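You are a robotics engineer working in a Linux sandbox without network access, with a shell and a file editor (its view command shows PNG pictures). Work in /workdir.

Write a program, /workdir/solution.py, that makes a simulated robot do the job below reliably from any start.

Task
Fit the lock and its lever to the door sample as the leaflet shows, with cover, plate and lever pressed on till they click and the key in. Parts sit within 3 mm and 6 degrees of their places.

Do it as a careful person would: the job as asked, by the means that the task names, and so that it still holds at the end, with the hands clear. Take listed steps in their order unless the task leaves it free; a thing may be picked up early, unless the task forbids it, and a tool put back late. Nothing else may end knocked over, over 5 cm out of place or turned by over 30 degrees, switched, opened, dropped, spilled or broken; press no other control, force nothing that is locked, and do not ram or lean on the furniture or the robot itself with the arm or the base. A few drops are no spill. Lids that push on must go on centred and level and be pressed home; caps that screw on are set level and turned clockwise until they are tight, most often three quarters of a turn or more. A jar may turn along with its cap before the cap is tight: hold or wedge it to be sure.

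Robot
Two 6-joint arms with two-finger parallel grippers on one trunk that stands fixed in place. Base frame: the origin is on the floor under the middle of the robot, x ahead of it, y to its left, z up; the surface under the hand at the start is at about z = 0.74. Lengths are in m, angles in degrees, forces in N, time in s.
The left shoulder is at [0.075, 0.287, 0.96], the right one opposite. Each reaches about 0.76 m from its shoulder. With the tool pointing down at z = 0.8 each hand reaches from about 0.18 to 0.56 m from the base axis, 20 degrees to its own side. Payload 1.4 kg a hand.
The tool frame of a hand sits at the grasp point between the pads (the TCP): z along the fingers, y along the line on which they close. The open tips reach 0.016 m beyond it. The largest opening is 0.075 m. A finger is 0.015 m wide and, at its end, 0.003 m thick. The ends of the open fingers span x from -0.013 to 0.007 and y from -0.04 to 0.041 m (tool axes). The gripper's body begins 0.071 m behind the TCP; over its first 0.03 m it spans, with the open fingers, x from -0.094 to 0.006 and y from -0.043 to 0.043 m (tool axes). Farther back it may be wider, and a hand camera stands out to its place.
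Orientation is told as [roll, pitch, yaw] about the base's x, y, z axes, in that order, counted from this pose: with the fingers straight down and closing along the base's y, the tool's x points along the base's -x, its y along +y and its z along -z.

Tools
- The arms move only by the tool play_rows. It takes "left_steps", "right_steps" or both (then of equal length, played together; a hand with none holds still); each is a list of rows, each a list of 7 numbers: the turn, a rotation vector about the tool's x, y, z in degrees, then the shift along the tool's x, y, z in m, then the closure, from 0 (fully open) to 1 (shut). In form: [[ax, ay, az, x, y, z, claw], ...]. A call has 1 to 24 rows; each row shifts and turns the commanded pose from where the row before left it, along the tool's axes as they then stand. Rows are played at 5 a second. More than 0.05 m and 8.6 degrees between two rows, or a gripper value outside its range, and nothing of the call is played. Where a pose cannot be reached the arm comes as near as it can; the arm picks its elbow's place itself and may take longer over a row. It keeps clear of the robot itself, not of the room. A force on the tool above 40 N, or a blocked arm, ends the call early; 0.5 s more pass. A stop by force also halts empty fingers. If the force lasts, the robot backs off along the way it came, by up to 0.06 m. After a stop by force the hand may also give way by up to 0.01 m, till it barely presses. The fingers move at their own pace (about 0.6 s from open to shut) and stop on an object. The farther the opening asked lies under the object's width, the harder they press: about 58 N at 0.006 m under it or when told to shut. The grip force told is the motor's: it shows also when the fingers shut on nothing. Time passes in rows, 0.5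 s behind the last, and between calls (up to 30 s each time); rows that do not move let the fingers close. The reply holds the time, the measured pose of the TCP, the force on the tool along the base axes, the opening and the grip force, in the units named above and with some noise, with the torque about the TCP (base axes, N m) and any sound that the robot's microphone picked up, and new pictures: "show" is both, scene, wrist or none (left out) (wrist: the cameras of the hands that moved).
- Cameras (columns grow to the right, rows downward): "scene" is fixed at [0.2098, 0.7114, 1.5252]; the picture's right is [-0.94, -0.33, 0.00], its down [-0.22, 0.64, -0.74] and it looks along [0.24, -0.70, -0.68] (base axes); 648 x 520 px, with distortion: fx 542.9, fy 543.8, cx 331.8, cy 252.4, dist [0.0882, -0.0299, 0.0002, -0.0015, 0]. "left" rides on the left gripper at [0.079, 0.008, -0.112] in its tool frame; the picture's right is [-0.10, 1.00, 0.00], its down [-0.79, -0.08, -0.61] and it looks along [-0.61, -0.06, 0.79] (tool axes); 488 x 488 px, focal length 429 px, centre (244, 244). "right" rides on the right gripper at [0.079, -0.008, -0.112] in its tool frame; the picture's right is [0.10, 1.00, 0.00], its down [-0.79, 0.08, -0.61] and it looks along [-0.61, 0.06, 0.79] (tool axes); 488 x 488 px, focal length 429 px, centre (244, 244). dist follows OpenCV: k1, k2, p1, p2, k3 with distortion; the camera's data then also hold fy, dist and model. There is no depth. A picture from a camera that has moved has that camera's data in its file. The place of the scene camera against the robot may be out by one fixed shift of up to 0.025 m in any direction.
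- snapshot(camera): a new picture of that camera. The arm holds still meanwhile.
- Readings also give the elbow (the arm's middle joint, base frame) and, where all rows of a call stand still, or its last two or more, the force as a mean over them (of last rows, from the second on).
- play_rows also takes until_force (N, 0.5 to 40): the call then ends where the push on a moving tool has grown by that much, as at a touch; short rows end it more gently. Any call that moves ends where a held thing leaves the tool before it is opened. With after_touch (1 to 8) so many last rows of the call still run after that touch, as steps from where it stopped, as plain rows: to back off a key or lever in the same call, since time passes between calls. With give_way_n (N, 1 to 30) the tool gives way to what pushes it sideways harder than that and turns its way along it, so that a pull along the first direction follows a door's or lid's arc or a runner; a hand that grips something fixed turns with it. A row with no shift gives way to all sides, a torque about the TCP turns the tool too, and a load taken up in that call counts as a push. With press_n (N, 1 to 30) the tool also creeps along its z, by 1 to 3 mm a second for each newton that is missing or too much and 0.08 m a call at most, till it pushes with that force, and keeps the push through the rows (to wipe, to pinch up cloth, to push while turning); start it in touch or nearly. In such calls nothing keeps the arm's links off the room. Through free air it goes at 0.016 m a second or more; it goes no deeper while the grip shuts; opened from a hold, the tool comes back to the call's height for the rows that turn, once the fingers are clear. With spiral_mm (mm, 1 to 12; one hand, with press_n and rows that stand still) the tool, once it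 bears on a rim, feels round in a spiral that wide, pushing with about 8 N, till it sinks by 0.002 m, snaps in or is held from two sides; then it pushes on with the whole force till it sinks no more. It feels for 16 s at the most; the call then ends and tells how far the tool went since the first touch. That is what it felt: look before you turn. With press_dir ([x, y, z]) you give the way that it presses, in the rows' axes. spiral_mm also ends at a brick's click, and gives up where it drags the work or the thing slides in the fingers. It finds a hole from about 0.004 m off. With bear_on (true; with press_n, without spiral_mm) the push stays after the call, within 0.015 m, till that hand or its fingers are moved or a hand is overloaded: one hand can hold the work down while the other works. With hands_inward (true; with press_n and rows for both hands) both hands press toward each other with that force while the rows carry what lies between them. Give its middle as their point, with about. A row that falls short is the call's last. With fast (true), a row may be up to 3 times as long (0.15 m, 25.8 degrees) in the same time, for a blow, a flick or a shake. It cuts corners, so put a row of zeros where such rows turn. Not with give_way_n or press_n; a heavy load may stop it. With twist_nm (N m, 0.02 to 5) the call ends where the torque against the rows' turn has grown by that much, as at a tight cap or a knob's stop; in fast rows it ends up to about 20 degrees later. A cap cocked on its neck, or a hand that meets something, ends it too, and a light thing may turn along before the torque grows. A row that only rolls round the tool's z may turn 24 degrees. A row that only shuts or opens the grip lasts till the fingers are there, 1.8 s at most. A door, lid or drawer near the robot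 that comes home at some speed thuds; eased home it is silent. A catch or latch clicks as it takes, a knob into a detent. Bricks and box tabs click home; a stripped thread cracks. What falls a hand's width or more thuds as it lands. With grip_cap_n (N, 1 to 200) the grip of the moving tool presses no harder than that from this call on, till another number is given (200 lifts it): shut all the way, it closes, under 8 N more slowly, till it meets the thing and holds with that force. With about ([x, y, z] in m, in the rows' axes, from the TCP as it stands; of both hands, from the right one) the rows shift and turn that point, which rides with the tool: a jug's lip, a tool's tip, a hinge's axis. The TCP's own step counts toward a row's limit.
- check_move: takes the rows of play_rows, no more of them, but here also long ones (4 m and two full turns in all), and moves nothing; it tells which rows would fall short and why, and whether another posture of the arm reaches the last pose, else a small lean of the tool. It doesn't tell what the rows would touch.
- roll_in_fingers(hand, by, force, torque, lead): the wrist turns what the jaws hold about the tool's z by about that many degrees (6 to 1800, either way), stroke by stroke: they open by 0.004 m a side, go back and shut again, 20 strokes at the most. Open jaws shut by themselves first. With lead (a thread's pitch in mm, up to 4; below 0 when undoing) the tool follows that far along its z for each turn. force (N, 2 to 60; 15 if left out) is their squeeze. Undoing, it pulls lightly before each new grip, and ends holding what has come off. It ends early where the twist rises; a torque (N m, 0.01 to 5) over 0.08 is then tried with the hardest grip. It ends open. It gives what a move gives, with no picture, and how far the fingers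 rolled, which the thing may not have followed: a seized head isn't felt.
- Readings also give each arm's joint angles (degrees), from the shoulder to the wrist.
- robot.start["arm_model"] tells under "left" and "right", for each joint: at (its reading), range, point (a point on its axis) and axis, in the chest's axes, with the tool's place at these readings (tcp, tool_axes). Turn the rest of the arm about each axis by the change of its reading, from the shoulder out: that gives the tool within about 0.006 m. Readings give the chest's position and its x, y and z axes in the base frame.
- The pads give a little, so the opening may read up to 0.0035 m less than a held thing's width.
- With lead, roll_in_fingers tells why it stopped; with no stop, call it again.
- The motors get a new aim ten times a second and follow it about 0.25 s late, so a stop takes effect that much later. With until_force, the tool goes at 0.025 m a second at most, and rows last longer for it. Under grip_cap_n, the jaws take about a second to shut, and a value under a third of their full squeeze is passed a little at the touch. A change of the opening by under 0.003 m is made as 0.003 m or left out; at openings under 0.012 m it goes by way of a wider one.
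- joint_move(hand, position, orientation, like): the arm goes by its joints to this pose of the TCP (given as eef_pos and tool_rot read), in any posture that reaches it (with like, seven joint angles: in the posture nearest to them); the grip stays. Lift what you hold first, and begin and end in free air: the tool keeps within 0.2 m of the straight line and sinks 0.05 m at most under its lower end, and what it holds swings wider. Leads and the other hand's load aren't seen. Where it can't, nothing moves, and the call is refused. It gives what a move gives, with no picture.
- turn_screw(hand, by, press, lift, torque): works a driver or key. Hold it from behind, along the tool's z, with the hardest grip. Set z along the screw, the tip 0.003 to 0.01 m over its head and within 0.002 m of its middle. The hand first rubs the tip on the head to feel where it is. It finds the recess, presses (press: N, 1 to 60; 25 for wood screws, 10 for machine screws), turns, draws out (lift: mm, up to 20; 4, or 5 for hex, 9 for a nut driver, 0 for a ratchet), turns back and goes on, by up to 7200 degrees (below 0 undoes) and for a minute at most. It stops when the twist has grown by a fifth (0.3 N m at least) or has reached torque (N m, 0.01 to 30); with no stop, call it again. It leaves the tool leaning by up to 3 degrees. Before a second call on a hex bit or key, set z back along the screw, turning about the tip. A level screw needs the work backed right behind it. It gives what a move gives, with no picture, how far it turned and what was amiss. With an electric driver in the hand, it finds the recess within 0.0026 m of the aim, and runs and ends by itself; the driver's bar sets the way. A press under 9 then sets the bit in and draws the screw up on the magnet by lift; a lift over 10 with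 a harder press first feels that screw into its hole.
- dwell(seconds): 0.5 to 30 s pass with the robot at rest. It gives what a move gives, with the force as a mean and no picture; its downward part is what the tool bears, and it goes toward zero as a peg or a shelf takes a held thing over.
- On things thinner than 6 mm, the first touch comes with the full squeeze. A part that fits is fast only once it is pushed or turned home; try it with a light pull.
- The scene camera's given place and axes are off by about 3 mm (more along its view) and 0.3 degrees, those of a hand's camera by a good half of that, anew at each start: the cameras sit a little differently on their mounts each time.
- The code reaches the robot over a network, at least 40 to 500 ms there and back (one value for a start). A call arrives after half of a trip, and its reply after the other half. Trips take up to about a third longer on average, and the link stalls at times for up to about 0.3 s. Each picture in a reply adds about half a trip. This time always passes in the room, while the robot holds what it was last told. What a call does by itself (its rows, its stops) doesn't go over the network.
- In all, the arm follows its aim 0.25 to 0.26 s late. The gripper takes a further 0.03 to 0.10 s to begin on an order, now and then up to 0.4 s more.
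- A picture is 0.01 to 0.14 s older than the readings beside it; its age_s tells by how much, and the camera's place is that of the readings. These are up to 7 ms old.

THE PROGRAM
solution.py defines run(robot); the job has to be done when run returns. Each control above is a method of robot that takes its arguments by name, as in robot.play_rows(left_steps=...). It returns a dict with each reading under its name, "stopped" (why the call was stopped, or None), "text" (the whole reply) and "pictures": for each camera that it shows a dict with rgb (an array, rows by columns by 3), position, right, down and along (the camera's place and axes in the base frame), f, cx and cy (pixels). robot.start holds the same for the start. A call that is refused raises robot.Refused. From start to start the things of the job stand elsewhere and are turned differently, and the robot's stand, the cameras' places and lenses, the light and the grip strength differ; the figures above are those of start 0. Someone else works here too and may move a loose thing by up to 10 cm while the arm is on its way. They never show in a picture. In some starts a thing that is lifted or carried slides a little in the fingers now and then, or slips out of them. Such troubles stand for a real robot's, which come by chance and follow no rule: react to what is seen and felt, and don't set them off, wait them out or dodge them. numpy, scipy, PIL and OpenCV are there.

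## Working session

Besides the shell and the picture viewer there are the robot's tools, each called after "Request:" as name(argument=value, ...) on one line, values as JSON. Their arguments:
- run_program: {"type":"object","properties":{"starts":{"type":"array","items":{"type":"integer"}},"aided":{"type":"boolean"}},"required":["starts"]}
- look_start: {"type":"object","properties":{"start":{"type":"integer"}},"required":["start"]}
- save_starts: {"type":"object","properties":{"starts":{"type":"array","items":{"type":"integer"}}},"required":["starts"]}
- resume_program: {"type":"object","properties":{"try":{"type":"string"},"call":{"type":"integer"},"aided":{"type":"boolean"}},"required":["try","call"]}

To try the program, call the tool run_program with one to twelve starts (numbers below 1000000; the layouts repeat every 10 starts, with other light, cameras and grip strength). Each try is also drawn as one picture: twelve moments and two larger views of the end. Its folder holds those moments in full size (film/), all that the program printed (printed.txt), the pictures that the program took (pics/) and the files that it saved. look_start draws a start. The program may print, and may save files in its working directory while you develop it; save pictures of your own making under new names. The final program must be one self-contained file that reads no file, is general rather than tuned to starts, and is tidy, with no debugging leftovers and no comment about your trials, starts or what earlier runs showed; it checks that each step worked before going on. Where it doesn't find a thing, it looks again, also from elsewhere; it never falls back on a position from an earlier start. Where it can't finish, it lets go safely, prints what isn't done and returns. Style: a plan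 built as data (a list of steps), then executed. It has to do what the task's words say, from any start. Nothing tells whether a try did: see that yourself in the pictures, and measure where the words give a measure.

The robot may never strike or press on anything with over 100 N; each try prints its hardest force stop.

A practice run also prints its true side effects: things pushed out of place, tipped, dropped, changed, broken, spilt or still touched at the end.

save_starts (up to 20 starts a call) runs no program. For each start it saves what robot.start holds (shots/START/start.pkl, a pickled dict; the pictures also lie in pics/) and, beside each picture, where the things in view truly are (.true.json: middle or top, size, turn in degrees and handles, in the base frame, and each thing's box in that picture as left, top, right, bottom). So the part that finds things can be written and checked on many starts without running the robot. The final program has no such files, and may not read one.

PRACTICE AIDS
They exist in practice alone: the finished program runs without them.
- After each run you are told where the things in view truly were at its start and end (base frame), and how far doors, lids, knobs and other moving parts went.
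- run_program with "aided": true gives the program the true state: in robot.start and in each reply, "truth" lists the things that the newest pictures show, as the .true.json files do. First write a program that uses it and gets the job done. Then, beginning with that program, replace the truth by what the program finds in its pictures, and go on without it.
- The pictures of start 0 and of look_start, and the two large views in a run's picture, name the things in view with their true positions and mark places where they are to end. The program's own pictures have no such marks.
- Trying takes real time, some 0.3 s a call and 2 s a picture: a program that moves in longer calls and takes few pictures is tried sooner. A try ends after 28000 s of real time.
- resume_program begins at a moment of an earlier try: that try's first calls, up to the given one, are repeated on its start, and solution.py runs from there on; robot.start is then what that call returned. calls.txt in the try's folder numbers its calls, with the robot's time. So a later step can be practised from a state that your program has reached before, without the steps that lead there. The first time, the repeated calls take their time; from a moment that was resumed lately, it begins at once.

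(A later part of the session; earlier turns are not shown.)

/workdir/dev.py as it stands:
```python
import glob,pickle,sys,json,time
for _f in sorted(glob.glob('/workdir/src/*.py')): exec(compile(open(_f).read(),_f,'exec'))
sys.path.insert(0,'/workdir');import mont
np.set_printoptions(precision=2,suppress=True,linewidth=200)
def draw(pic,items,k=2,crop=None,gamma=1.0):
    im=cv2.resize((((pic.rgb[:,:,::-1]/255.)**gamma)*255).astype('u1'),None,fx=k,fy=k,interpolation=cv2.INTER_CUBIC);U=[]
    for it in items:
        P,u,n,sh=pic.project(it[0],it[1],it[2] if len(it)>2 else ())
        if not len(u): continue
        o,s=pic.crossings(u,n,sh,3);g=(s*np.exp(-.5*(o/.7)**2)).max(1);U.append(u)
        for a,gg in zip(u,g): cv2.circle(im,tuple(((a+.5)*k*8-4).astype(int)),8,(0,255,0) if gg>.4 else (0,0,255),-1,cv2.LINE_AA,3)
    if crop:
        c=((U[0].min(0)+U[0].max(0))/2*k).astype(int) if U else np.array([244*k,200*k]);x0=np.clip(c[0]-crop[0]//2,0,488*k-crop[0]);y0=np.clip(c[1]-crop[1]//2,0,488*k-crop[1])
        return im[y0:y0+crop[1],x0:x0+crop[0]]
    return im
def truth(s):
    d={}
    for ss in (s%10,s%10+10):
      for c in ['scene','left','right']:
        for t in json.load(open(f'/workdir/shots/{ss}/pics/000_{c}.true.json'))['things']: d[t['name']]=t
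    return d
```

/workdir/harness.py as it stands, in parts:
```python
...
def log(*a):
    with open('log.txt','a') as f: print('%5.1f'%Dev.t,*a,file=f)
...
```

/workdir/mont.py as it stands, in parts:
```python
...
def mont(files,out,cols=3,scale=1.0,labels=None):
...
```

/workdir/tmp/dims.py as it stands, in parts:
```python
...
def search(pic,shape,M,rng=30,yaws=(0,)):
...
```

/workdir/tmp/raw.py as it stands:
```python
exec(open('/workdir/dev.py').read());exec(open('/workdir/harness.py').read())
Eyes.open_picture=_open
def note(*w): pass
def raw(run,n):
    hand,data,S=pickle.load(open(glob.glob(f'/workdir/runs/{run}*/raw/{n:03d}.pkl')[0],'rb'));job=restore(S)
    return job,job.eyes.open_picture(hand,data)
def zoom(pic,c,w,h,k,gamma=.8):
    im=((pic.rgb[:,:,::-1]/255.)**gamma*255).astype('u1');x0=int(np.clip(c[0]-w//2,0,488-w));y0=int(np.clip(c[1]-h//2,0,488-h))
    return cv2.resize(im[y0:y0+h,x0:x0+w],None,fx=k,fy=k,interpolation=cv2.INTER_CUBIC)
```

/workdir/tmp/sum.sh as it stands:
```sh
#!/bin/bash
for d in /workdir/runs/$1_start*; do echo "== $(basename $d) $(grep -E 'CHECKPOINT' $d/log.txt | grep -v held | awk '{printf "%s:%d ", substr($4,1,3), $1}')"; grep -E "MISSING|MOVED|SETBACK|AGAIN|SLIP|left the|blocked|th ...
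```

Request:
run_program(starts=[72,73,74,75,76,77,78,79,80,81,82,83])

```text
start 72: the program ran to its end; ended at 183 s after 66 calls; force stops 0; side effects: none; picture: runs/042_start72/film.png
truly, at the start (base frame, m): mortise lock middle [0.456, 0.195, 0.771], turned -84.0 degrees; lock cylinder middle [0.672, -0.51, 0.774], turned 144.0 degrees; square spindle middle [0.379, -0.382, 0.791], turned -72.0 degrees; handle rose middle [0.45, -0.374, 0.769], turned -72.0 degrees; door key middle [0.421, -0.51, 0.772], turned -72.0 degrees; rose cover middle [0.571, 0.201, 0.745], turned -119.0 degrees; keyhole plate middle [0.354, -0.073, 0.744], turned 92.0 degrees; door lever middle [0.532, -0.473, 0.798], turned -72.0 degrees; fittings holder middle [0.44, -0.44, 0.768], turned -72.0 degrees; lock rest middle [0.466, 0.196, 0.752], turned -84.0 degrees
truly, at the end (base frame, m): mortise lock middle [0.56, 0.221, 0.757], turned -89.0 degrees; lock cylinder middle [0.672, -0.51, 0.774], turned 144.0 degrees; square spindle middle [0.379, -0.382, 0.791], turned -72.0 degrees; handle rose middle [0.45, -0.374, 0.769], turned -72.0 degrees; door key middle [0.421, -0.51, 0.772], turned -72.0 degrees; keyhole plate middle [0.354, -0.073, 0.744], turned 92.0 degrees; door lever middle [0.532, -0.473, 0.798], turned -72.0 degrees; lock rest middle [0.465, 0.196, 0.752], turned -84.0 degrees; dip tube middle [0.535, 0.432, 0.761], turned -90.0 degrees; fittings holder middle [0.44, -0.44, 0.768], turned -72.0 degrees; trap cup middle [0.542, 0.515, 0.772], turned -90.0 degrees; drain frame middle [0.435, 0.565, 0.76], turned -90.0 degrees

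start 73: the program ran to its end; ended at 589 s after 318 calls; force stops 0; side effects: none; picture: runs/042_start73/film.png
truly, at the start (base frame, m): mortise lock middle [0.61, 0.215, 0.771], turned -94.0 degrees; lock cylinder middle [0.596, -0.238, 0.774], turned -128.0 degrees; square spindle middle [0.437, -0.283, 0.791], turned -88.0 degrees; handle rose middle [0.507, -0.295, 0.769], turned -88.0 degrees; door key middle [0.441, -0.418, 0.772], turned -88.0 degrees; rose cover middle [0.458, 0.278, 0.745], turned 146.0 degrees; keyhole plate middle [0.344, -0.101, 0.744], turned -118.0 degrees; door lever middle [0.558, -0.414, 0.798], turned -88.0 degrees; fittings holder middle [0.479, -0.356, 0.768], turned -88.0 degrees
truly, at the end (base frame, m): mortise lock middle [0.509, -0.055, 0.786], turned -90.0 degrees; lock cylinder middle [0.529, -0.106, 0.786], turned -90.0 degrees; square spindle middle [0.53, -0.025, 0.798], turned -90.0 degrees; handle rose middle [0.53, -0.025, 0.806], turned -90.0 degrees; door key middle [0.53, -0.097, 0.822], turned -90.0 degrees; rose cover middle [0.53, -0.025, 0.812], turned 72.0 degrees; keyhole plate middle [0.53, -0.105, 0.812], turned -90.0 degrees; door lever middle [0.586, -0.025, 0.846], turned -90.0 degrees; drain grate middle [0.431, 0.485, 0.76], turned -90.0 degrees; grate rest middle [0.431, 0.485, 0.749], turned -90.0 degrees; fittings holder middle [0.48, -0.356, 0.768], turned -88.0 degrees; dip tube middle [0.535, 0.482, 0.761], turned -90.0 degrees; drain frame middle [0.435, 0.615, 0.76], turned -90.0 degrees; trap cup middle [0.542, 0.565, 0.772], turned -90.0 degrees

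start 74: the program ran to its end; ended at 185 s after 87 calls; force stops 0; side effects: none; picture: runs/042_start74/film.png
truly, at the start (base frame, m): mortise lock middle [0.532, 0.235, 0.771], turned -80.0 degrees; lock cylinder middle [0.661, -0.349, 0.774], turned -145.0 degrees; square spindle middle [0.398, -0.302, 0.791], turned -100.0 degrees; handle rose middle [0.464, -0.329, 0.769], turned -100.0 degrees; door key middle [0.375, -0.435, 0.772], turned -100.0 degrees; rose cover middle [0.4, 0.372, 0.745], turned -54.0 degrees; keyhole plate middle [0.396, 0.229, 0.744], turned -138.0 degrees; door lever middle [0.491, -0.455, 0.798], turned -100.0 degrees; fittings holder middle [0.425, -0.383, 0.768], turned -100.0 degrees; lock rest middle [0.542, 0.236, 0.752], turned -80.0 degrees
truly, at the end (base frame, m): mortise lock middle [0.56, -0.055, 0.786], turned -90.0 degrees; lock cylinder middle [0.66, -0.348, 0.774], turned -143.0 degrees; square spindle middle [0.398, -0.302, 0.791], turned -100.0 degrees; handle rose middle [0.464, -0.329, 0.769], turned -100.0 degrees; door key middle [0.375, -0.435, 0.772], turned -100.0 degrees; rose cover middle [0.4, 0.372, 0.745], turned -54.0 degrees; keyhole plate middle [0.402, 0.232, 0.744], turned -137.0 degrees; door lever middle [0.491, -0.455, 0.798], turned -100.0 degrees; fittings holder middle [0.425, -0.383, 0.768], turned -100.0 degrees; lock rest middle [0.545, 0.237, 0.752], turned -80.0 degrees; door lock leaflet middle [0.9, 0.04, 0.873], turned -88.0 degrees

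start 75: the program ran to its end; ended at 422 s after 251 calls; force stops 0; side effects: none; picture: runs/042_start75/film.png
truly, at the start (base frame, m): mortise lock middle [0.653, 0.222, 0.771], turned -105.0 degrees; lock cylinder middle [0.393, -0.405, 0.774], turned 8.0 degrees; square spindle middle [0.496, -0.378, 0.791], turned -69.0 degrees; handle rose middle [0.567, -0.366, 0.769], turned -69.0 degrees; door key middle [0.545, -0.504, 0.772], turned -69.0 degrees; rose cover middle [0.465, 0.17, 0.745], turned -71.0 degrees; keyhole plate middle [0.365, 0.09, 0.744], turned -72.0 degrees; door lever middle [0.654, -0.461, 0.798], turned -69.0 degrees; fittings holder middle [0.561, -0.433, 0.768], turned -69.0 degrees
truly, at the end (base frame, m): mortise lock middle [0.509, -0.055, 0.786], turned -90.0 degrees; lock cylinder middle [0.53, -0.106, 0.786], turned -90.0 degrees; square spindle middle [0.53, -0.025, 0.798], turned -90.0 degrees; handle rose middle [0.53, -0.025, 0.806], turned -90.0 degrees; door key middle [0.545, -0.504, 0.772], turned -69.0 degrees; rose cover middle [0.53, -0.025, 0.812], turned -100.0 degrees; keyhole plate middle [0.53, -0.105, 0.812], turned -90.0 degrees; door lever middle [0.714, -0.371, 0.75], turned 123.0 degrees; fittings holder middle [0.561, -0.433, 0.768], turned -69.0 degrees; drain grate middle [0.431, 0.485, 0.76], turned -90.0 degrees; grate rest middle [0.431, 0.485, 0.749], turned -90.0 degrees; dip tube middle [0.535, 0.482, 0.761], turned -90.0 degrees; drain frame middle [0.435, 0.615, 0.76], turned -90.0 degrees; trap cup middle [0.542, 0.565, 0.772], turned -90.0 degrees

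start 76: the program ran to its end; ended at 521 s after 317 calls; force stops 0; side effects: none; picture: runs/042_start76/film.png
truly, at the start (base frame, m): mortise lock middle [0.589, 0.288, 0.771], turned -108.0 degrees; lock cylinder middle [0.559, -0.255, 0.774], turned 136.0 degrees; square spindle middle [0.29, -0.372, 0.791], turned -62.0 degrees; handle rose middle [0.359, -0.352, 0.769], turned -62.0 degrees; door key middle [0.354, -0.491, 0.772], turned -62.0 degrees; rose cover middle [0.39, 0.169, 0.745], turned -144.0 degrees; keyhole plate middle [0.293, -0.012, 0.744], turned -53.0 degrees; door lever middle [0.457, -0.436, 0.798], turned -62.0 degrees; fittings holder middle [0.361, -0.419, 0.768], turned -62.0 degrees
truly, at the end (base frame, m): mortise lock middle [0.51, -0.055, 0.786], turned -90.0 degrees; lock cylinder middle [0.53, -0.105, 0.786], turned -90.0 degrees; door key middle [0.53, -0.097, 0.822], turned -90.0 degrees; rose cover middle [0.53, -0.025, 0.812], turned 172.0 degrees; keyhole plate middle [0.53, -0.105, 0.812], turned -90.0 degrees; door lever middle [0.586, -0.025, 0.846], turned -90.0 degrees; fittings holder middle [0.361, -0.419, 0.768], turned -62.0 degrees; drain grate middle [0.431, 0.485, 0.76], turned -90.0 degrees; grate rest middle [0.431, 0.485, 0.749], turned -90.0 degrees; dip tube middle [0.535, 0.482, 0.761], turned -90.0 degrees; drain frame middle [0.435, 0.615, 0.76], turned -90.0 degrees

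start 77: the program ran to its end; ended at 554 s after 297 calls; force stops 0; side effects: none; picture: runs/042_start77/film.png
truly, at the start (base frame, m): mortise lock middle [0.597, 0.229, 0.771], turned -115.0 degrees; lock cylinder middle [0.347, -0.343, 0.774], turned -41.0 degrees; square spindle middle [0.46, -0.303, 0.791], turned -93.0 degrees; handle rose middle [0.529, -0.322, 0.769], turned -93.0 degrees; door key middle [0.453, -0.438, 0.772], turned -93.0 degrees; rose cover middle [0.411, -0.081, 0.745], turned 86.0 degrees; keyhole plate middle [0.449, 0.173, 0.744], turned -23.0 degrees; door lever middle [0.57, -0.444, 0.798], turned -93.0 degrees; fittings holder middle [0.496, -0.38, 0.768], turned -93.0 degrees; lock rest middle [0.605, 0.225, 0.752], turned -115.0 degrees
truly, at the end (base frame, m): mortise lock middle [0.509, -0.105, 0.786], turned -90.0 degrees; lock cylinder middle [0.53, -0.156, 0.786], turned -90.0 degrees; door key middle [0.53, -0.147, 0.822], turned -90.0 degrees; rose cover middle [0.53, -0.075, 0.812], turned 86.0 degrees; keyhole plate middle [0.53, -0.155, 0.812], turned -90.0 degrees; door lever middle [0.586, -0.075, 0.846], turned -90.0 degrees; drain grate middle [0.431, 0.435, 0.76], turned -90.0 degrees; grate rest middle [0.431, 0.435, 0.749], turned -90.0 degrees; fittings holder middle [0.496, -0.38, 0.768], turned -93.0 degrees; drain frame middle [0.435, 0.565, 0.76], turned -90.0 degrees; dip tube middle [0.535, 0.432, 0.761], turned -90.0 degrees; trap cup middle [0.542, 0.515, 0.772], turned -90.0 degrees

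start 78: the program ran to its end; ended at 556 s after 339 calls; force stops 0; side effects: none; picture: runs/042_start78/film.png
truly, at the start (base frame, m): mortise lock middle [0.615, 0.307, 0.771], turned -64.0 degrees; lock cylinder middle [0.403, -0.001, 0.774], turned -40.0 degrees; square spindle middle [0.406, -0.216, 0.791], turned -98.0 degrees; handle rose middle [0.473, -0.24, 0.769], turned -98.0 degrees; door key middle [0.387, -0.349, 0.772], turned -98.0 degrees; rose cover middle [0.469, 0.435, 0.745], turned 52.0 degrees; keyhole plate middle [0.403, 0.069, 0.744], turned -110.0 degrees; door lever middle [0.503, -0.366, 0.798], turned -98.0 degrees; fittings holder middle [0.435, -0.296, 0.768], turned -98.0 degrees; drain grate middle [0.481, 0.535, 0.76], turned -90.0 degrees; grate rest middle [0.481, 0.535, 0.749], turned -90.0 degrees; drain frame middle [0.485, 0.665, 0.76], turned -90.0 degrees; dip tube middle [0.585, 0.532, 0.761], turned -90.0 degrees; trap cup middle [0.592, 0.615, 0.772], turned -90.0 degrees
truly, at the end (base frame, m): mortise lock middle [0.56, -0.005, 0.786], turned -90.0 degrees; lock cylinder middle [0.58, -0.055, 0.786], turned -90.0 degrees; square spindle middle [0.58, 0.025, 0.798], turned -180.0 degrees; handle rose middle [0.58, 0.025, 0.806], turned -90.0 degrees; door key middle [0.58, -0.047, 0.822], turned -90.0 degrees; rose cover middle [0.58, 0.025, 0.812], turned 3.0 degrees; keyhole plate middle [0.58, -0.055, 0.812], turned -90.0 degrees; door lever middle [0.636, 0.026, 0.846], turned -90.0 degrees; fittings holder middle [0.435, -0.296, 0.768], turned -98.0 degrees; drain grate middle [0.481, 0.535, 0.76], turned -90.0 degrees; grate rest middle [0.481, 0.535, 0.749], turned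 -90.0 degrees

start 79: the program ran to its end; ended at 524 s after 299 calls; force stops 0; side effects: none; picture: runs/042_start79/film.png
truly, at the start (base frame, m): mortise lock middle [0.617, 0.296, 0.771], turned -73.0 degrees; lock cylinder middle [0.466, -0.273, 0.774], turned 47.0 degrees; square spindle middle [0.42, -0.342, 0.791], turned -94.0 degrees; handle rose middle [0.489, -0.362, 0.769], turned -94.0 degrees; door key middle [0.411, -0.476, 0.772], turned -94.0 degrees; rose cover middle [0.346, 0.144, 0.745], turned -120.0 degrees; keyhole plate middle [0.362, 0.005, 0.744], turned -51.0 degrees; door lever middle [0.527, -0.485, 0.798], turned -94.0 degrees; fittings holder middle [0.455, -0.419, 0.768], turned -94.0 degrees
truly, at the end (base frame, m): mortise lock middle [0.509, -0.055, 0.786], turned -90.0 degrees; lock cylinder middle [0.53, -0.105, 0.786], turned -90.0 degrees; door key middle [0.53, -0.097, 0.822], turned -90.0 degrees; rose cover middle [0.53, -0.025, 0.812], turned -167.0 degrees; keyhole plate middle [0.53, -0.105, 0.812], turned -90.0 degrees; door lever middle [0.586, -0.025, 0.846], turned -90.0 degrees; fittings holder middle [0.455, -0.419, 0.768], turned -94.0 degrees; drain grate middle [0.431, 0.485, 0.76], turned -90.0 degrees; grate rest middle [0.431, 0.485, 0.749], turned -90.0 degrees; dip tube middle [0.535, 0.482, 0.761], turned -90.0 degrees

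start 80: the program ran to its end; ended at 538 s after 336 calls; force stops 0; side effects: none; picture: runs/042_start80/film.png
truly, at the start (base frame, m): mortise lock middle [0.563, 0.301, 0.771], turned -96.0 degrees; lock cylinder middle [0.272, -0.304, 0.774], turned 177.0 degrees; square spindle middle [0.561, -0.26, 0.791], turned -92.0 degrees; handle rose middle [0.631, -0.277, 0.769], turned -92.0 degrees; door key middle [0.558, -0.395, 0.772], turned -92.0 degrees; rose cover middle [0.426, 0.176, 0.745], turned -34.0 degrees; keyhole plate middle [0.38, 0.015, 0.744], turned 170.0 degrees; door lever middle [0.674, -0.398, 0.798], turned -92.0 degrees; drain grate middle [0.431, 0.485, 0.76], turned -90.0 degrees; grate rest middle [0.431, 0.485, 0.749], turned -90.0 degrees; drain frame middle [0.435, 0.615, 0.76], turned -90.0 degrees; dip tube middle [0.535, 0.482, 0.761], turned -90.0 degrees; trap cup middle [0.542, 0.565, 0.772], turned -90.0 degrees; lock rest middle [0.573, 0.3, 0.752], turned -96.0 degrees; fittings holder middle [0.599, -0.336, 0.768], turned -92.0 degrees; hair sieve middle [0.542, 0.647, 0.746], turned -90.0 degrees
truly, at the end (base frame, m): mortise lock middle [0.51, -0.055, 0.786], turned -90.0 degrees; lock cylinder middle [0.53, -0.105, 0.786], turned -90.0 degrees; square spindle middle [0.53, -0.025, 0.798], turned -90.0 degrees; door key middle [0.53, -0.097, 0.822], turned -90.0 degrees; rose cover middle [0.53, -0.025, 0.812], turned -79.0 degrees; keyhole plate middle [0.53, -0.105, 0.812], turned -90.0 degrees; door lever middle [0.586, -0.025, 0.846], turned -90.0 degrees; lock rest middle [0.574, 0.3, 0.752], turned -96.0 degrees

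start 81: the program ran to its end; ended at 551 s after 273 calls; force stops 0; side effects: none; picture: runs/042_start81/film.png
truly, at the start (base frame, m): mortise lock middle [0.623, 0.282, 0.771], turned -62.0 degrees; lock cylinder middle [0.251, -0.301, 0.774], turned -180.0 degrees; square spindle middle [0.43, -0.367, 0.791], turned -65.0 degrees; handle rose middle [0.5, -0.352, 0.769], turned -65.0 degrees; door key middle [0.487, -0.49, 0.772], turned -65.0 degrees; rose cover middle [0.338, -0.005, 0.745], turned 15.0 degrees; keyhole plate middle [0.376, 0.243, 0.744], turned 157.0 degrees; door lever middle [0.593, -0.441, 0.798], turned -65.0 degrees; fittings holder middle [0.498, -0.419, 0.768], turned -65.0 degrees; lock rest middle [0.631, 0.286, 0.752], turned -62.0 degrees
truly, at the end (base frame, m): mortise lock middle [0.509, -0.055, 0.786], turned -90.0 degrees; lock cylinder middle [0.53, -0.105, 0.786], turned -90.0 degrees; square spindle middle [0.53, -0.025, 0.798], turned -90.0 degrees; door key middle [0.487, -0.49, 0.772], turned -65.0 degrees; rose cover middle [0.53, -0.025, 0.812], turned -13.0 degrees; keyhole plate middle [0.321, 0.063, 0.744], turned -30.0 degrees; door lever middle [0.593, -0.441, 0.798], turned -65.0 degrees; dip tube middle [0.535, 0.482, 0.761], turned -90.0 degrees; drain frame middle [0.435, 0.615, 0.76], turned -90.0 degrees; fittings holder middle [0.498, -0.419, 0.768], turned -65.0 degrees; lock rest middle [0.635, 0.287, 0.752], turned -62.0 degrees

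start 82: the program ran to its end; ended at 190 s after 64 calls; force stops 0; side effects: none; picture: runs/042_start82/film.png
truly, at the start (base frame, m): mortise lock middle [0.456, 0.195, 0.771], turned -84.0 degrees; lock cylinder middle [0.672, -0.51, 0.774], turned 144.0 degrees; square spindle middle [0.379, -0.382, 0.791], turned -72.0 degrees; handle rose middle [0.45, -0.374, 0.769], turned -72.0 degrees; door key middle [0.421, -0.51, 0.772], turned -72.0 degrees; rose cover middle [0.571, 0.201, 0.745], turned -119.0 degrees; keyhole plate middle [0.354, -0.073, 0.744], turned 92.0 degrees; door lever middle [0.532, -0.473, 0.798], turned -72.0 degrees; fittings holder middle [0.44, -0.44, 0.768], turned -72.0 degrees; lock rest middle [0.466, 0.196, 0.752], turned -84.0 degrees
truly, at the end (base frame, m): mortise lock middle [0.437, 0.192, 0.771], turned -81.0 degrees; lock cylinder middle [0.672, -0.51, 0.774], turned 144.0 degrees; square spindle middle [0.379, -0.382, 0.791], turned -72.0 degrees; handle rose middle [0.45, -0.374, 0.769], turned -72.0 degrees; door key middle [0.421, -0.51, 0.772], turned -72.0 degrees; rose cover middle [0.571, 0.201, 0.745], turned -119.0 degrees; keyhole plate middle [0.354, -0.073, 0.744], turned 92.0 degrees; door lever middle [0.532, -0.473, 0.798], turned -72.0 degrees; lock rest middle [0.465, 0.196, 0.752], turned -84.0 degrees; dip tube middle [0.535, 0.432, 0.761], turned -90.0 degrees; fittings holder middle [0.44, -0.44, 0.768], turned -72.0 degrees; trap cup middle [0.542, 0.515, 0.772], turned -90.0 degrees

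start 83: the program ran to its end; ended at 600 s after 315 calls; force stops 0; side effects: none; picture: runs/042_start83/film.png
truly, at the start (base frame, m): mortise lock middle [0.61, 0.215, 0.771], turned -94.0 degrees; square spindle middle [0.437, -0.283, 0.791], turned -88.0 degrees; handle rose middle [0.507, -0.295, 0.769], turned -88.0 degrees; door key middle [0.441, -0.418, 0.772], turned -88.0 degrees; rose cover middle [0.458, 0.278, 0.745], turned 146.0 degrees; keyhole plate middle [0.344, -0.101, 0.744], turned -118.0 degrees; door lever middle [0.558, -0.414, 0.798], turned -88.0 degrees; fittings holder middle [0.479, -0.356, 0.768], turned -88.0 degrees; lock rest middle [0.62, 0.215, 0.752], turned -94.0 degrees
truly, at the end (base frame, m): mortise lock middle [0.509, -0.055, 0.786], turned -90.0 degrees; lock cylinder middle [0.529, -0.105, 0.786], turned -90.0 degrees; square spindle middle [0.53, -0.025, 0.798], turned -90.0 degrees; handle rose middle [0.53, -0.025, 0.806], turned -90.0 degrees; door key middle [0.53, -0.097, 0.822], turned -90.0 degrees; rose cover middle [0.53, -0.025, 0.812], turned 71.0 degrees; keyhole plate middle [0.53, -0.105, 0.812], turned -90.0 degrees; door lever middle [0.586, -0.025, 0.846], turned -90.0 degrees; drain grate middle [0.431, 0.485, 0.76], turned -90.0 degrees; grate rest middle [0.431, 0.485, 0.749], turned -90.0 degrees; fittings holder middle [0.479, -0.356, 0.768], turned -88.0 degrees; dip tube middle [0.535, 0.482, 0.761], turned -90.0 degrees; drain frame middle [0.435, 0.615, 0.76], turned -90.0 degrees; trap cup middle [0.542, 0.565, 0.772], turned -90.0 degrees
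```

```bash
cd /workdir; bash tmp/sum.sh 042
```

```text
== 042_start72 sur:126 sli:147 
146.4 CALL 48 F [-0.3, -0.2, 0.0] heard: thud | stopped in row 5 (left hand): the held thing left the tool
146.4 MISSING the lock slipped out of the fingers
146.4 SLIP lock [475. 175. 870.] low 118.0 from [450. 208. 765.] opening 0.0
182.4 SETBACK 
== 042_start73 sur:97 loc:167 cyl:231 spi:281 ros:341 cov:408 pla:472 lev:524 key:583 
588.7 DONE
== 042_start74 sur:71 loc:130 sli:154 
153.5 CALL 69 F [0.0, 0.6, 0.0] stopped in row 5 (right hand): the held thing left the tool
153.5 MISSING the cylinder slipped out of the fingers
153.5 SLIP cylinder [ 650. -353. 804.] low 32.0 from [ 638. -355. 769.] opening 0.0
184.6 SETBACK 
== 042_start75 sur:58 loc:119 cyl:176 spi:226 ros:270 cov:325 pla:387 sli:405 
404.3 CALL 239 F [0.4, 0.8, 0.8] stopped in row 15 (right hand): the held thing left the tool
404.3 MISSING the lever slipped out of the fingers
404.3 SLIP lever [ 651. -458. 855.] low 70.0 from [ 647. -456. 806.] opening 0.0
421.7 SETBACK 
== 042_start76 sur:71 loc:131 cyl:198 spi:253 ros:315 cov:360 pla:409 lev:470 key:516 
271.0 excess 1.1015449710696146
520.6 DONE
== 042_start77 sur:64 loc:138 cyl:203 spi:262 ros:315 cov:374 pla:434 lev:494 key:549 
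553.6 DONE
== 042_start78 sur:67 loc:164 cyl:227 spi:281 ros:328 cov:398 pla:462 lev:504 key:551 
556.3 DONE
== 042_start79 sur:81 loc:148 cyl:213 spi:268 ros:317 cov:365 pla:417 lev:468 key:518 
488.6 excess 1.3988000785435317
523.8 DONE
== 042_start80 sur:69 loc:136 cyl:192 spi:239 ros:283 cov:343 pla:400 lev:457 key:533 
503.6 AGAIN
538.0 DONE
== 042_start81 sur:137 loc:206 cyl:269 spi:317 ros:370 cov:423 sli:501 
499.7 CALL 254 F [-1.1, -0.7, 0.7] stopped in row 5 (right hand): the held thing left the tool
499.7 MISSING the plate slipped out of the fingers
499.7 SLIP plate [322. 62. 763.] low 13.0 from [323. 62. 745.] opening 0.0
550.7 SETBACK 
== 042_start82 sur:132 sli:156 
154.9 CALL 48 F [-0.2, 0.1, 0.0] stopped in row 5 (left hand): the held thing left the tool
154.9 MISSING the lock slipped out of the fingers
154.9 SLIP lock [469. 192. 870.] low 117.0 from [450. 209. 765.] opening 0.0
189.2 SETBACK 
== 042_start83 sur:87 loc:160 cyl:231 spi:285 ros:339 cov:409 pla:475 lev:532 key:594 
600.0 DONE
```

```bash
cd /workdir && grep -E "view|at once|CHECKPOINT.*slip" runs/042_start{72,74,75,81,82}/log.txt | sed 's/runs.042_//; s/.log.txt:/ /' | awk '{printf "%s %s %s %s; ",$1,$3,$4,$5}'; cat > tmp/q.py <<'E'
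exec(open('/workdir/tmp/raw.py').read())
import re
ims=[]
for s in (72,82,75):
    L=open(f'runs/042_start{s}/log.txt').read();ns=[int(x) for x in re.findall(r'at once (\d+)',L)+re.findall(r'view \w+ (\d+)',L)]
    ims+=[raw(f'042_start{s}',n)[1].rgb[:,:,::-1] for n in ns]
mont.mont(ims,'tmp/m.png',5,.8)
E
python tmp/q.py
```

```text
start72 at once 18; start72 CHECKPOINT 50 slip; start72 view lock 19; start72 view lock 20; start72 view lock 21; start72 view lock 22; start74 at once 20; start74 CHECKPOINT 71 slip; start74 view cylinder 21; start74 view cylinder 22; start74 view cylinder 23; start74 view cylinder 24; start75 at once 57; start75 CHECKPOINT 241 slip; start75 view lever 58; start75 view lever 59; start75 view lever 60; start75 view lever 61; start81 at once 66; start81 CHECKPOINT 256 slip; start81 view plate 67; start81 view plate 68; start81 view plate 69; start81 view plate 70; start82 at once 18; start82 CHECKPOINT 50 slip; start82 view lock 19; start82 view lock 20; start82 view lock 21; start82 view lock 22; 
```

View /workdir/tmp/m.png

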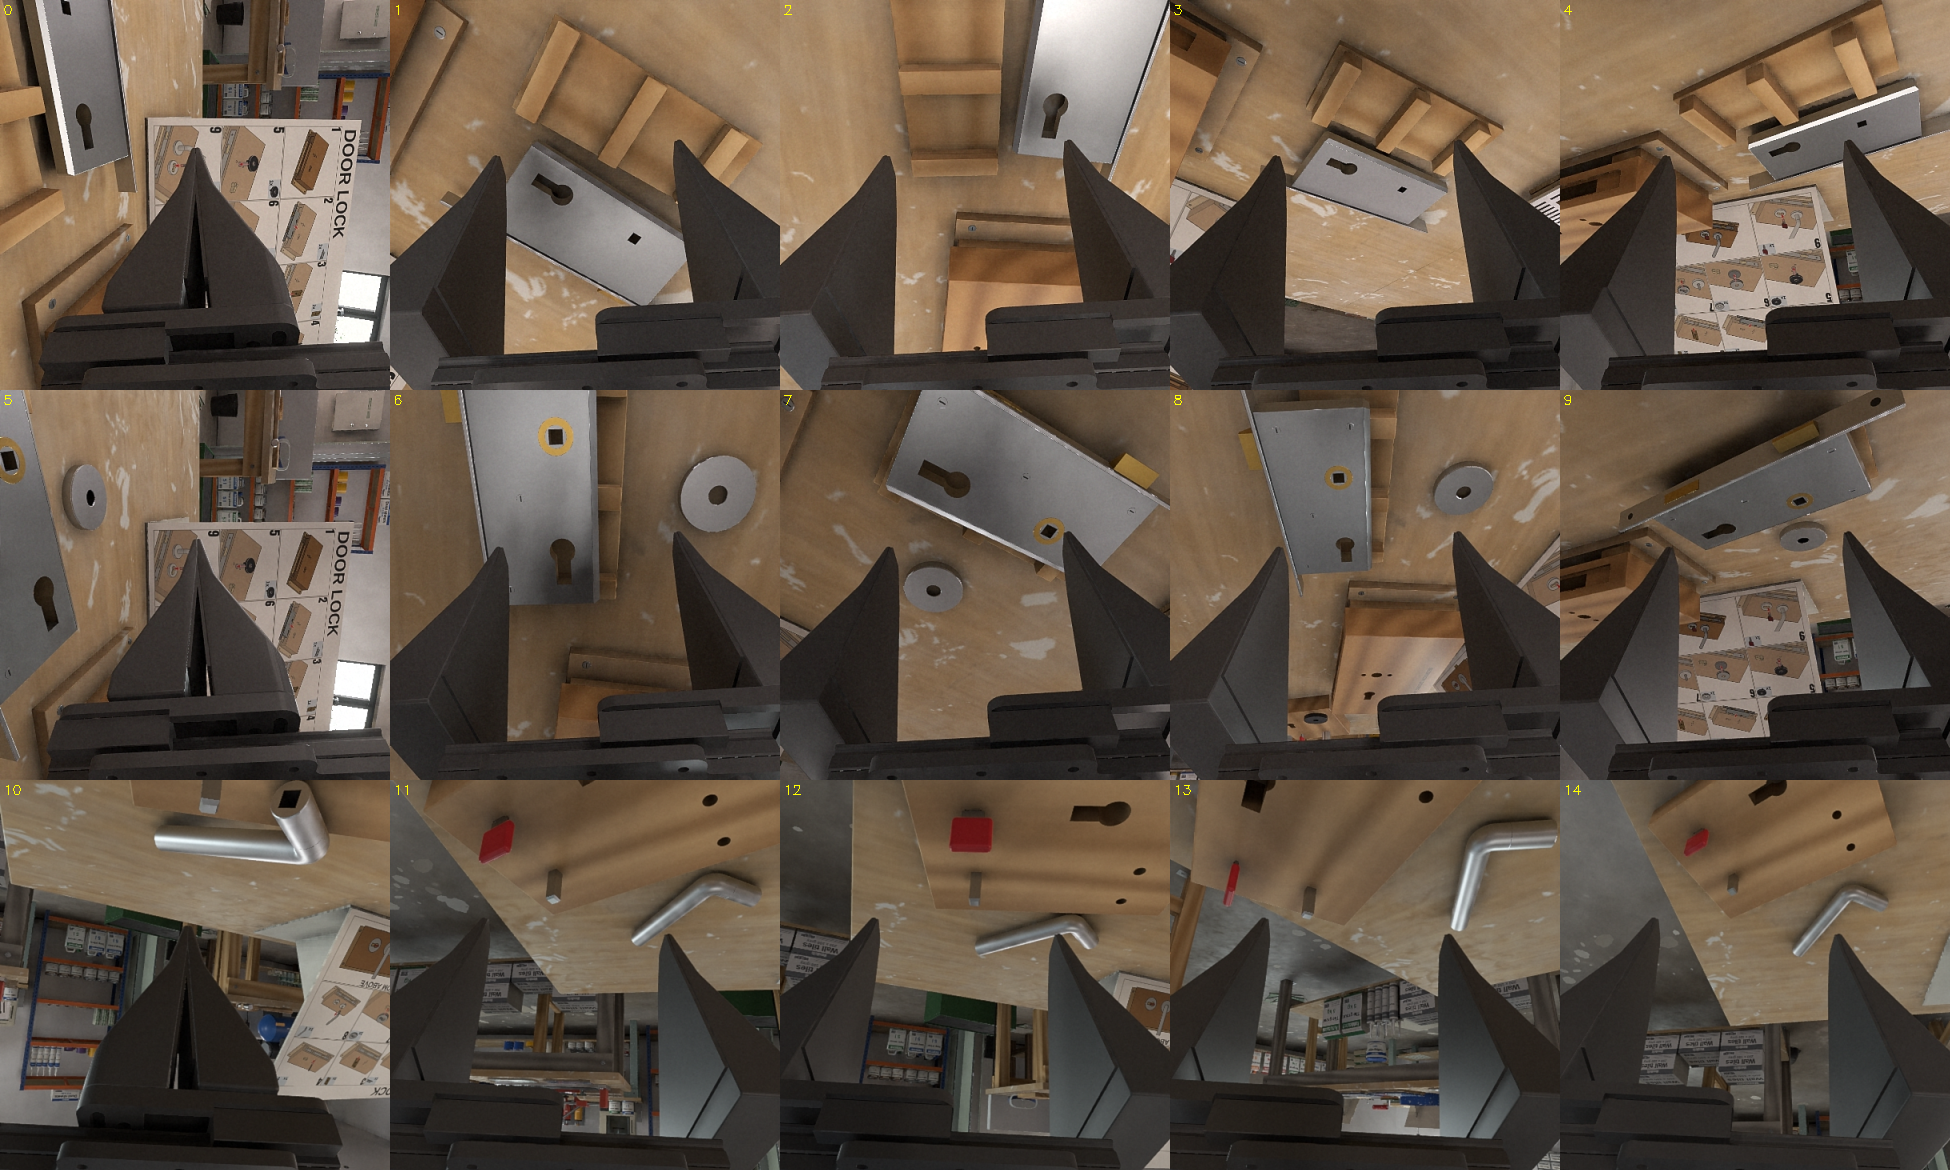

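```bash
cd /workdir && cat > tmp/cases.py <<'E'
exec(open('/workdir/tmp/raw.py').read())
import re
def cases(runs=('040','042')):
    out=[]
    for r in runs:
        for d in sorted(glob.glob(f'/workdir/runs/{r}_start*')):
            cur=None
            for l in open(d+'/log.txt'):
                m=re.search(r'SLIP (\w+) \[(.*?)\]',l)
                if m: cur=dict(run=d.split('/')[-1],name=m[1],last=np.array(m[2].split(),float)*MM,ns=[]);out.append(cur)
                m=re.search(r'(?:view \w+|at once) (\d+)',l)
                if m and cur: cur['ns'].append(int(m[1]))
    return [c for c in out if c['ns']]
E
cat > tmp/q.py <<'E'
exec(open('/workdir/tmp/cases.py').read())
C=cases();ims=[]
for i,c in enumerate(C): print(i,c['run'][-2:],c['name'],end='; ')
for i,k in [(1,0),(3,1),(5,1),(8,1),(13,1),(16,0),(19,0),(22,3),(24,1),(0,0),(17,0),(9,1)]:
    job,p=raw(C[i]['run'],C[i]['ns'][k])
    r,g,b=np.log(cv2.GaussianBlur(p.smooth,(0,0),1)+8).transpose(2,0,1)
    w=r-b;y=1.5*g-.5*r-b;red=r-g
    base=np.clip(np.median(w[:170]),.27,.48)
    m=np.dstack([np.clip((base-.06-w)/.2,0,1),np.clip((y-np.clip(np.median(y[:170]),.1,.22)-.1)/.15,0,1),np.clip((red-.6)/.3,0,1)])*255
    ims+=[p.rgb[:,:,::-1],m.astype('u1')]
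mont.mont(ims,'tmp/m.png',6,.66)
E
python tmp/q.py
```

```text
0 60 cover; 1 60 key; 2 60 cylinder; 3 61 lever; 4 61 cylinder; 5 62 rose; 6 62 cylinder; 7 62 lock; 8 63 spindle; 9 63 cover; 10 63 lock; 11 64 plate; 12 64 lock; 13 65 key; 14 65 cylinder; 15 65 lock; 16 66 spindle; 17 66 cylinder; 18 66 plate; 19 67 rose; 20 67 cover; 21 67 lock; 22 72 lock; 23 74 cylinder; 24 75 lever; 25 81 plate; 26 82 lock; 
```

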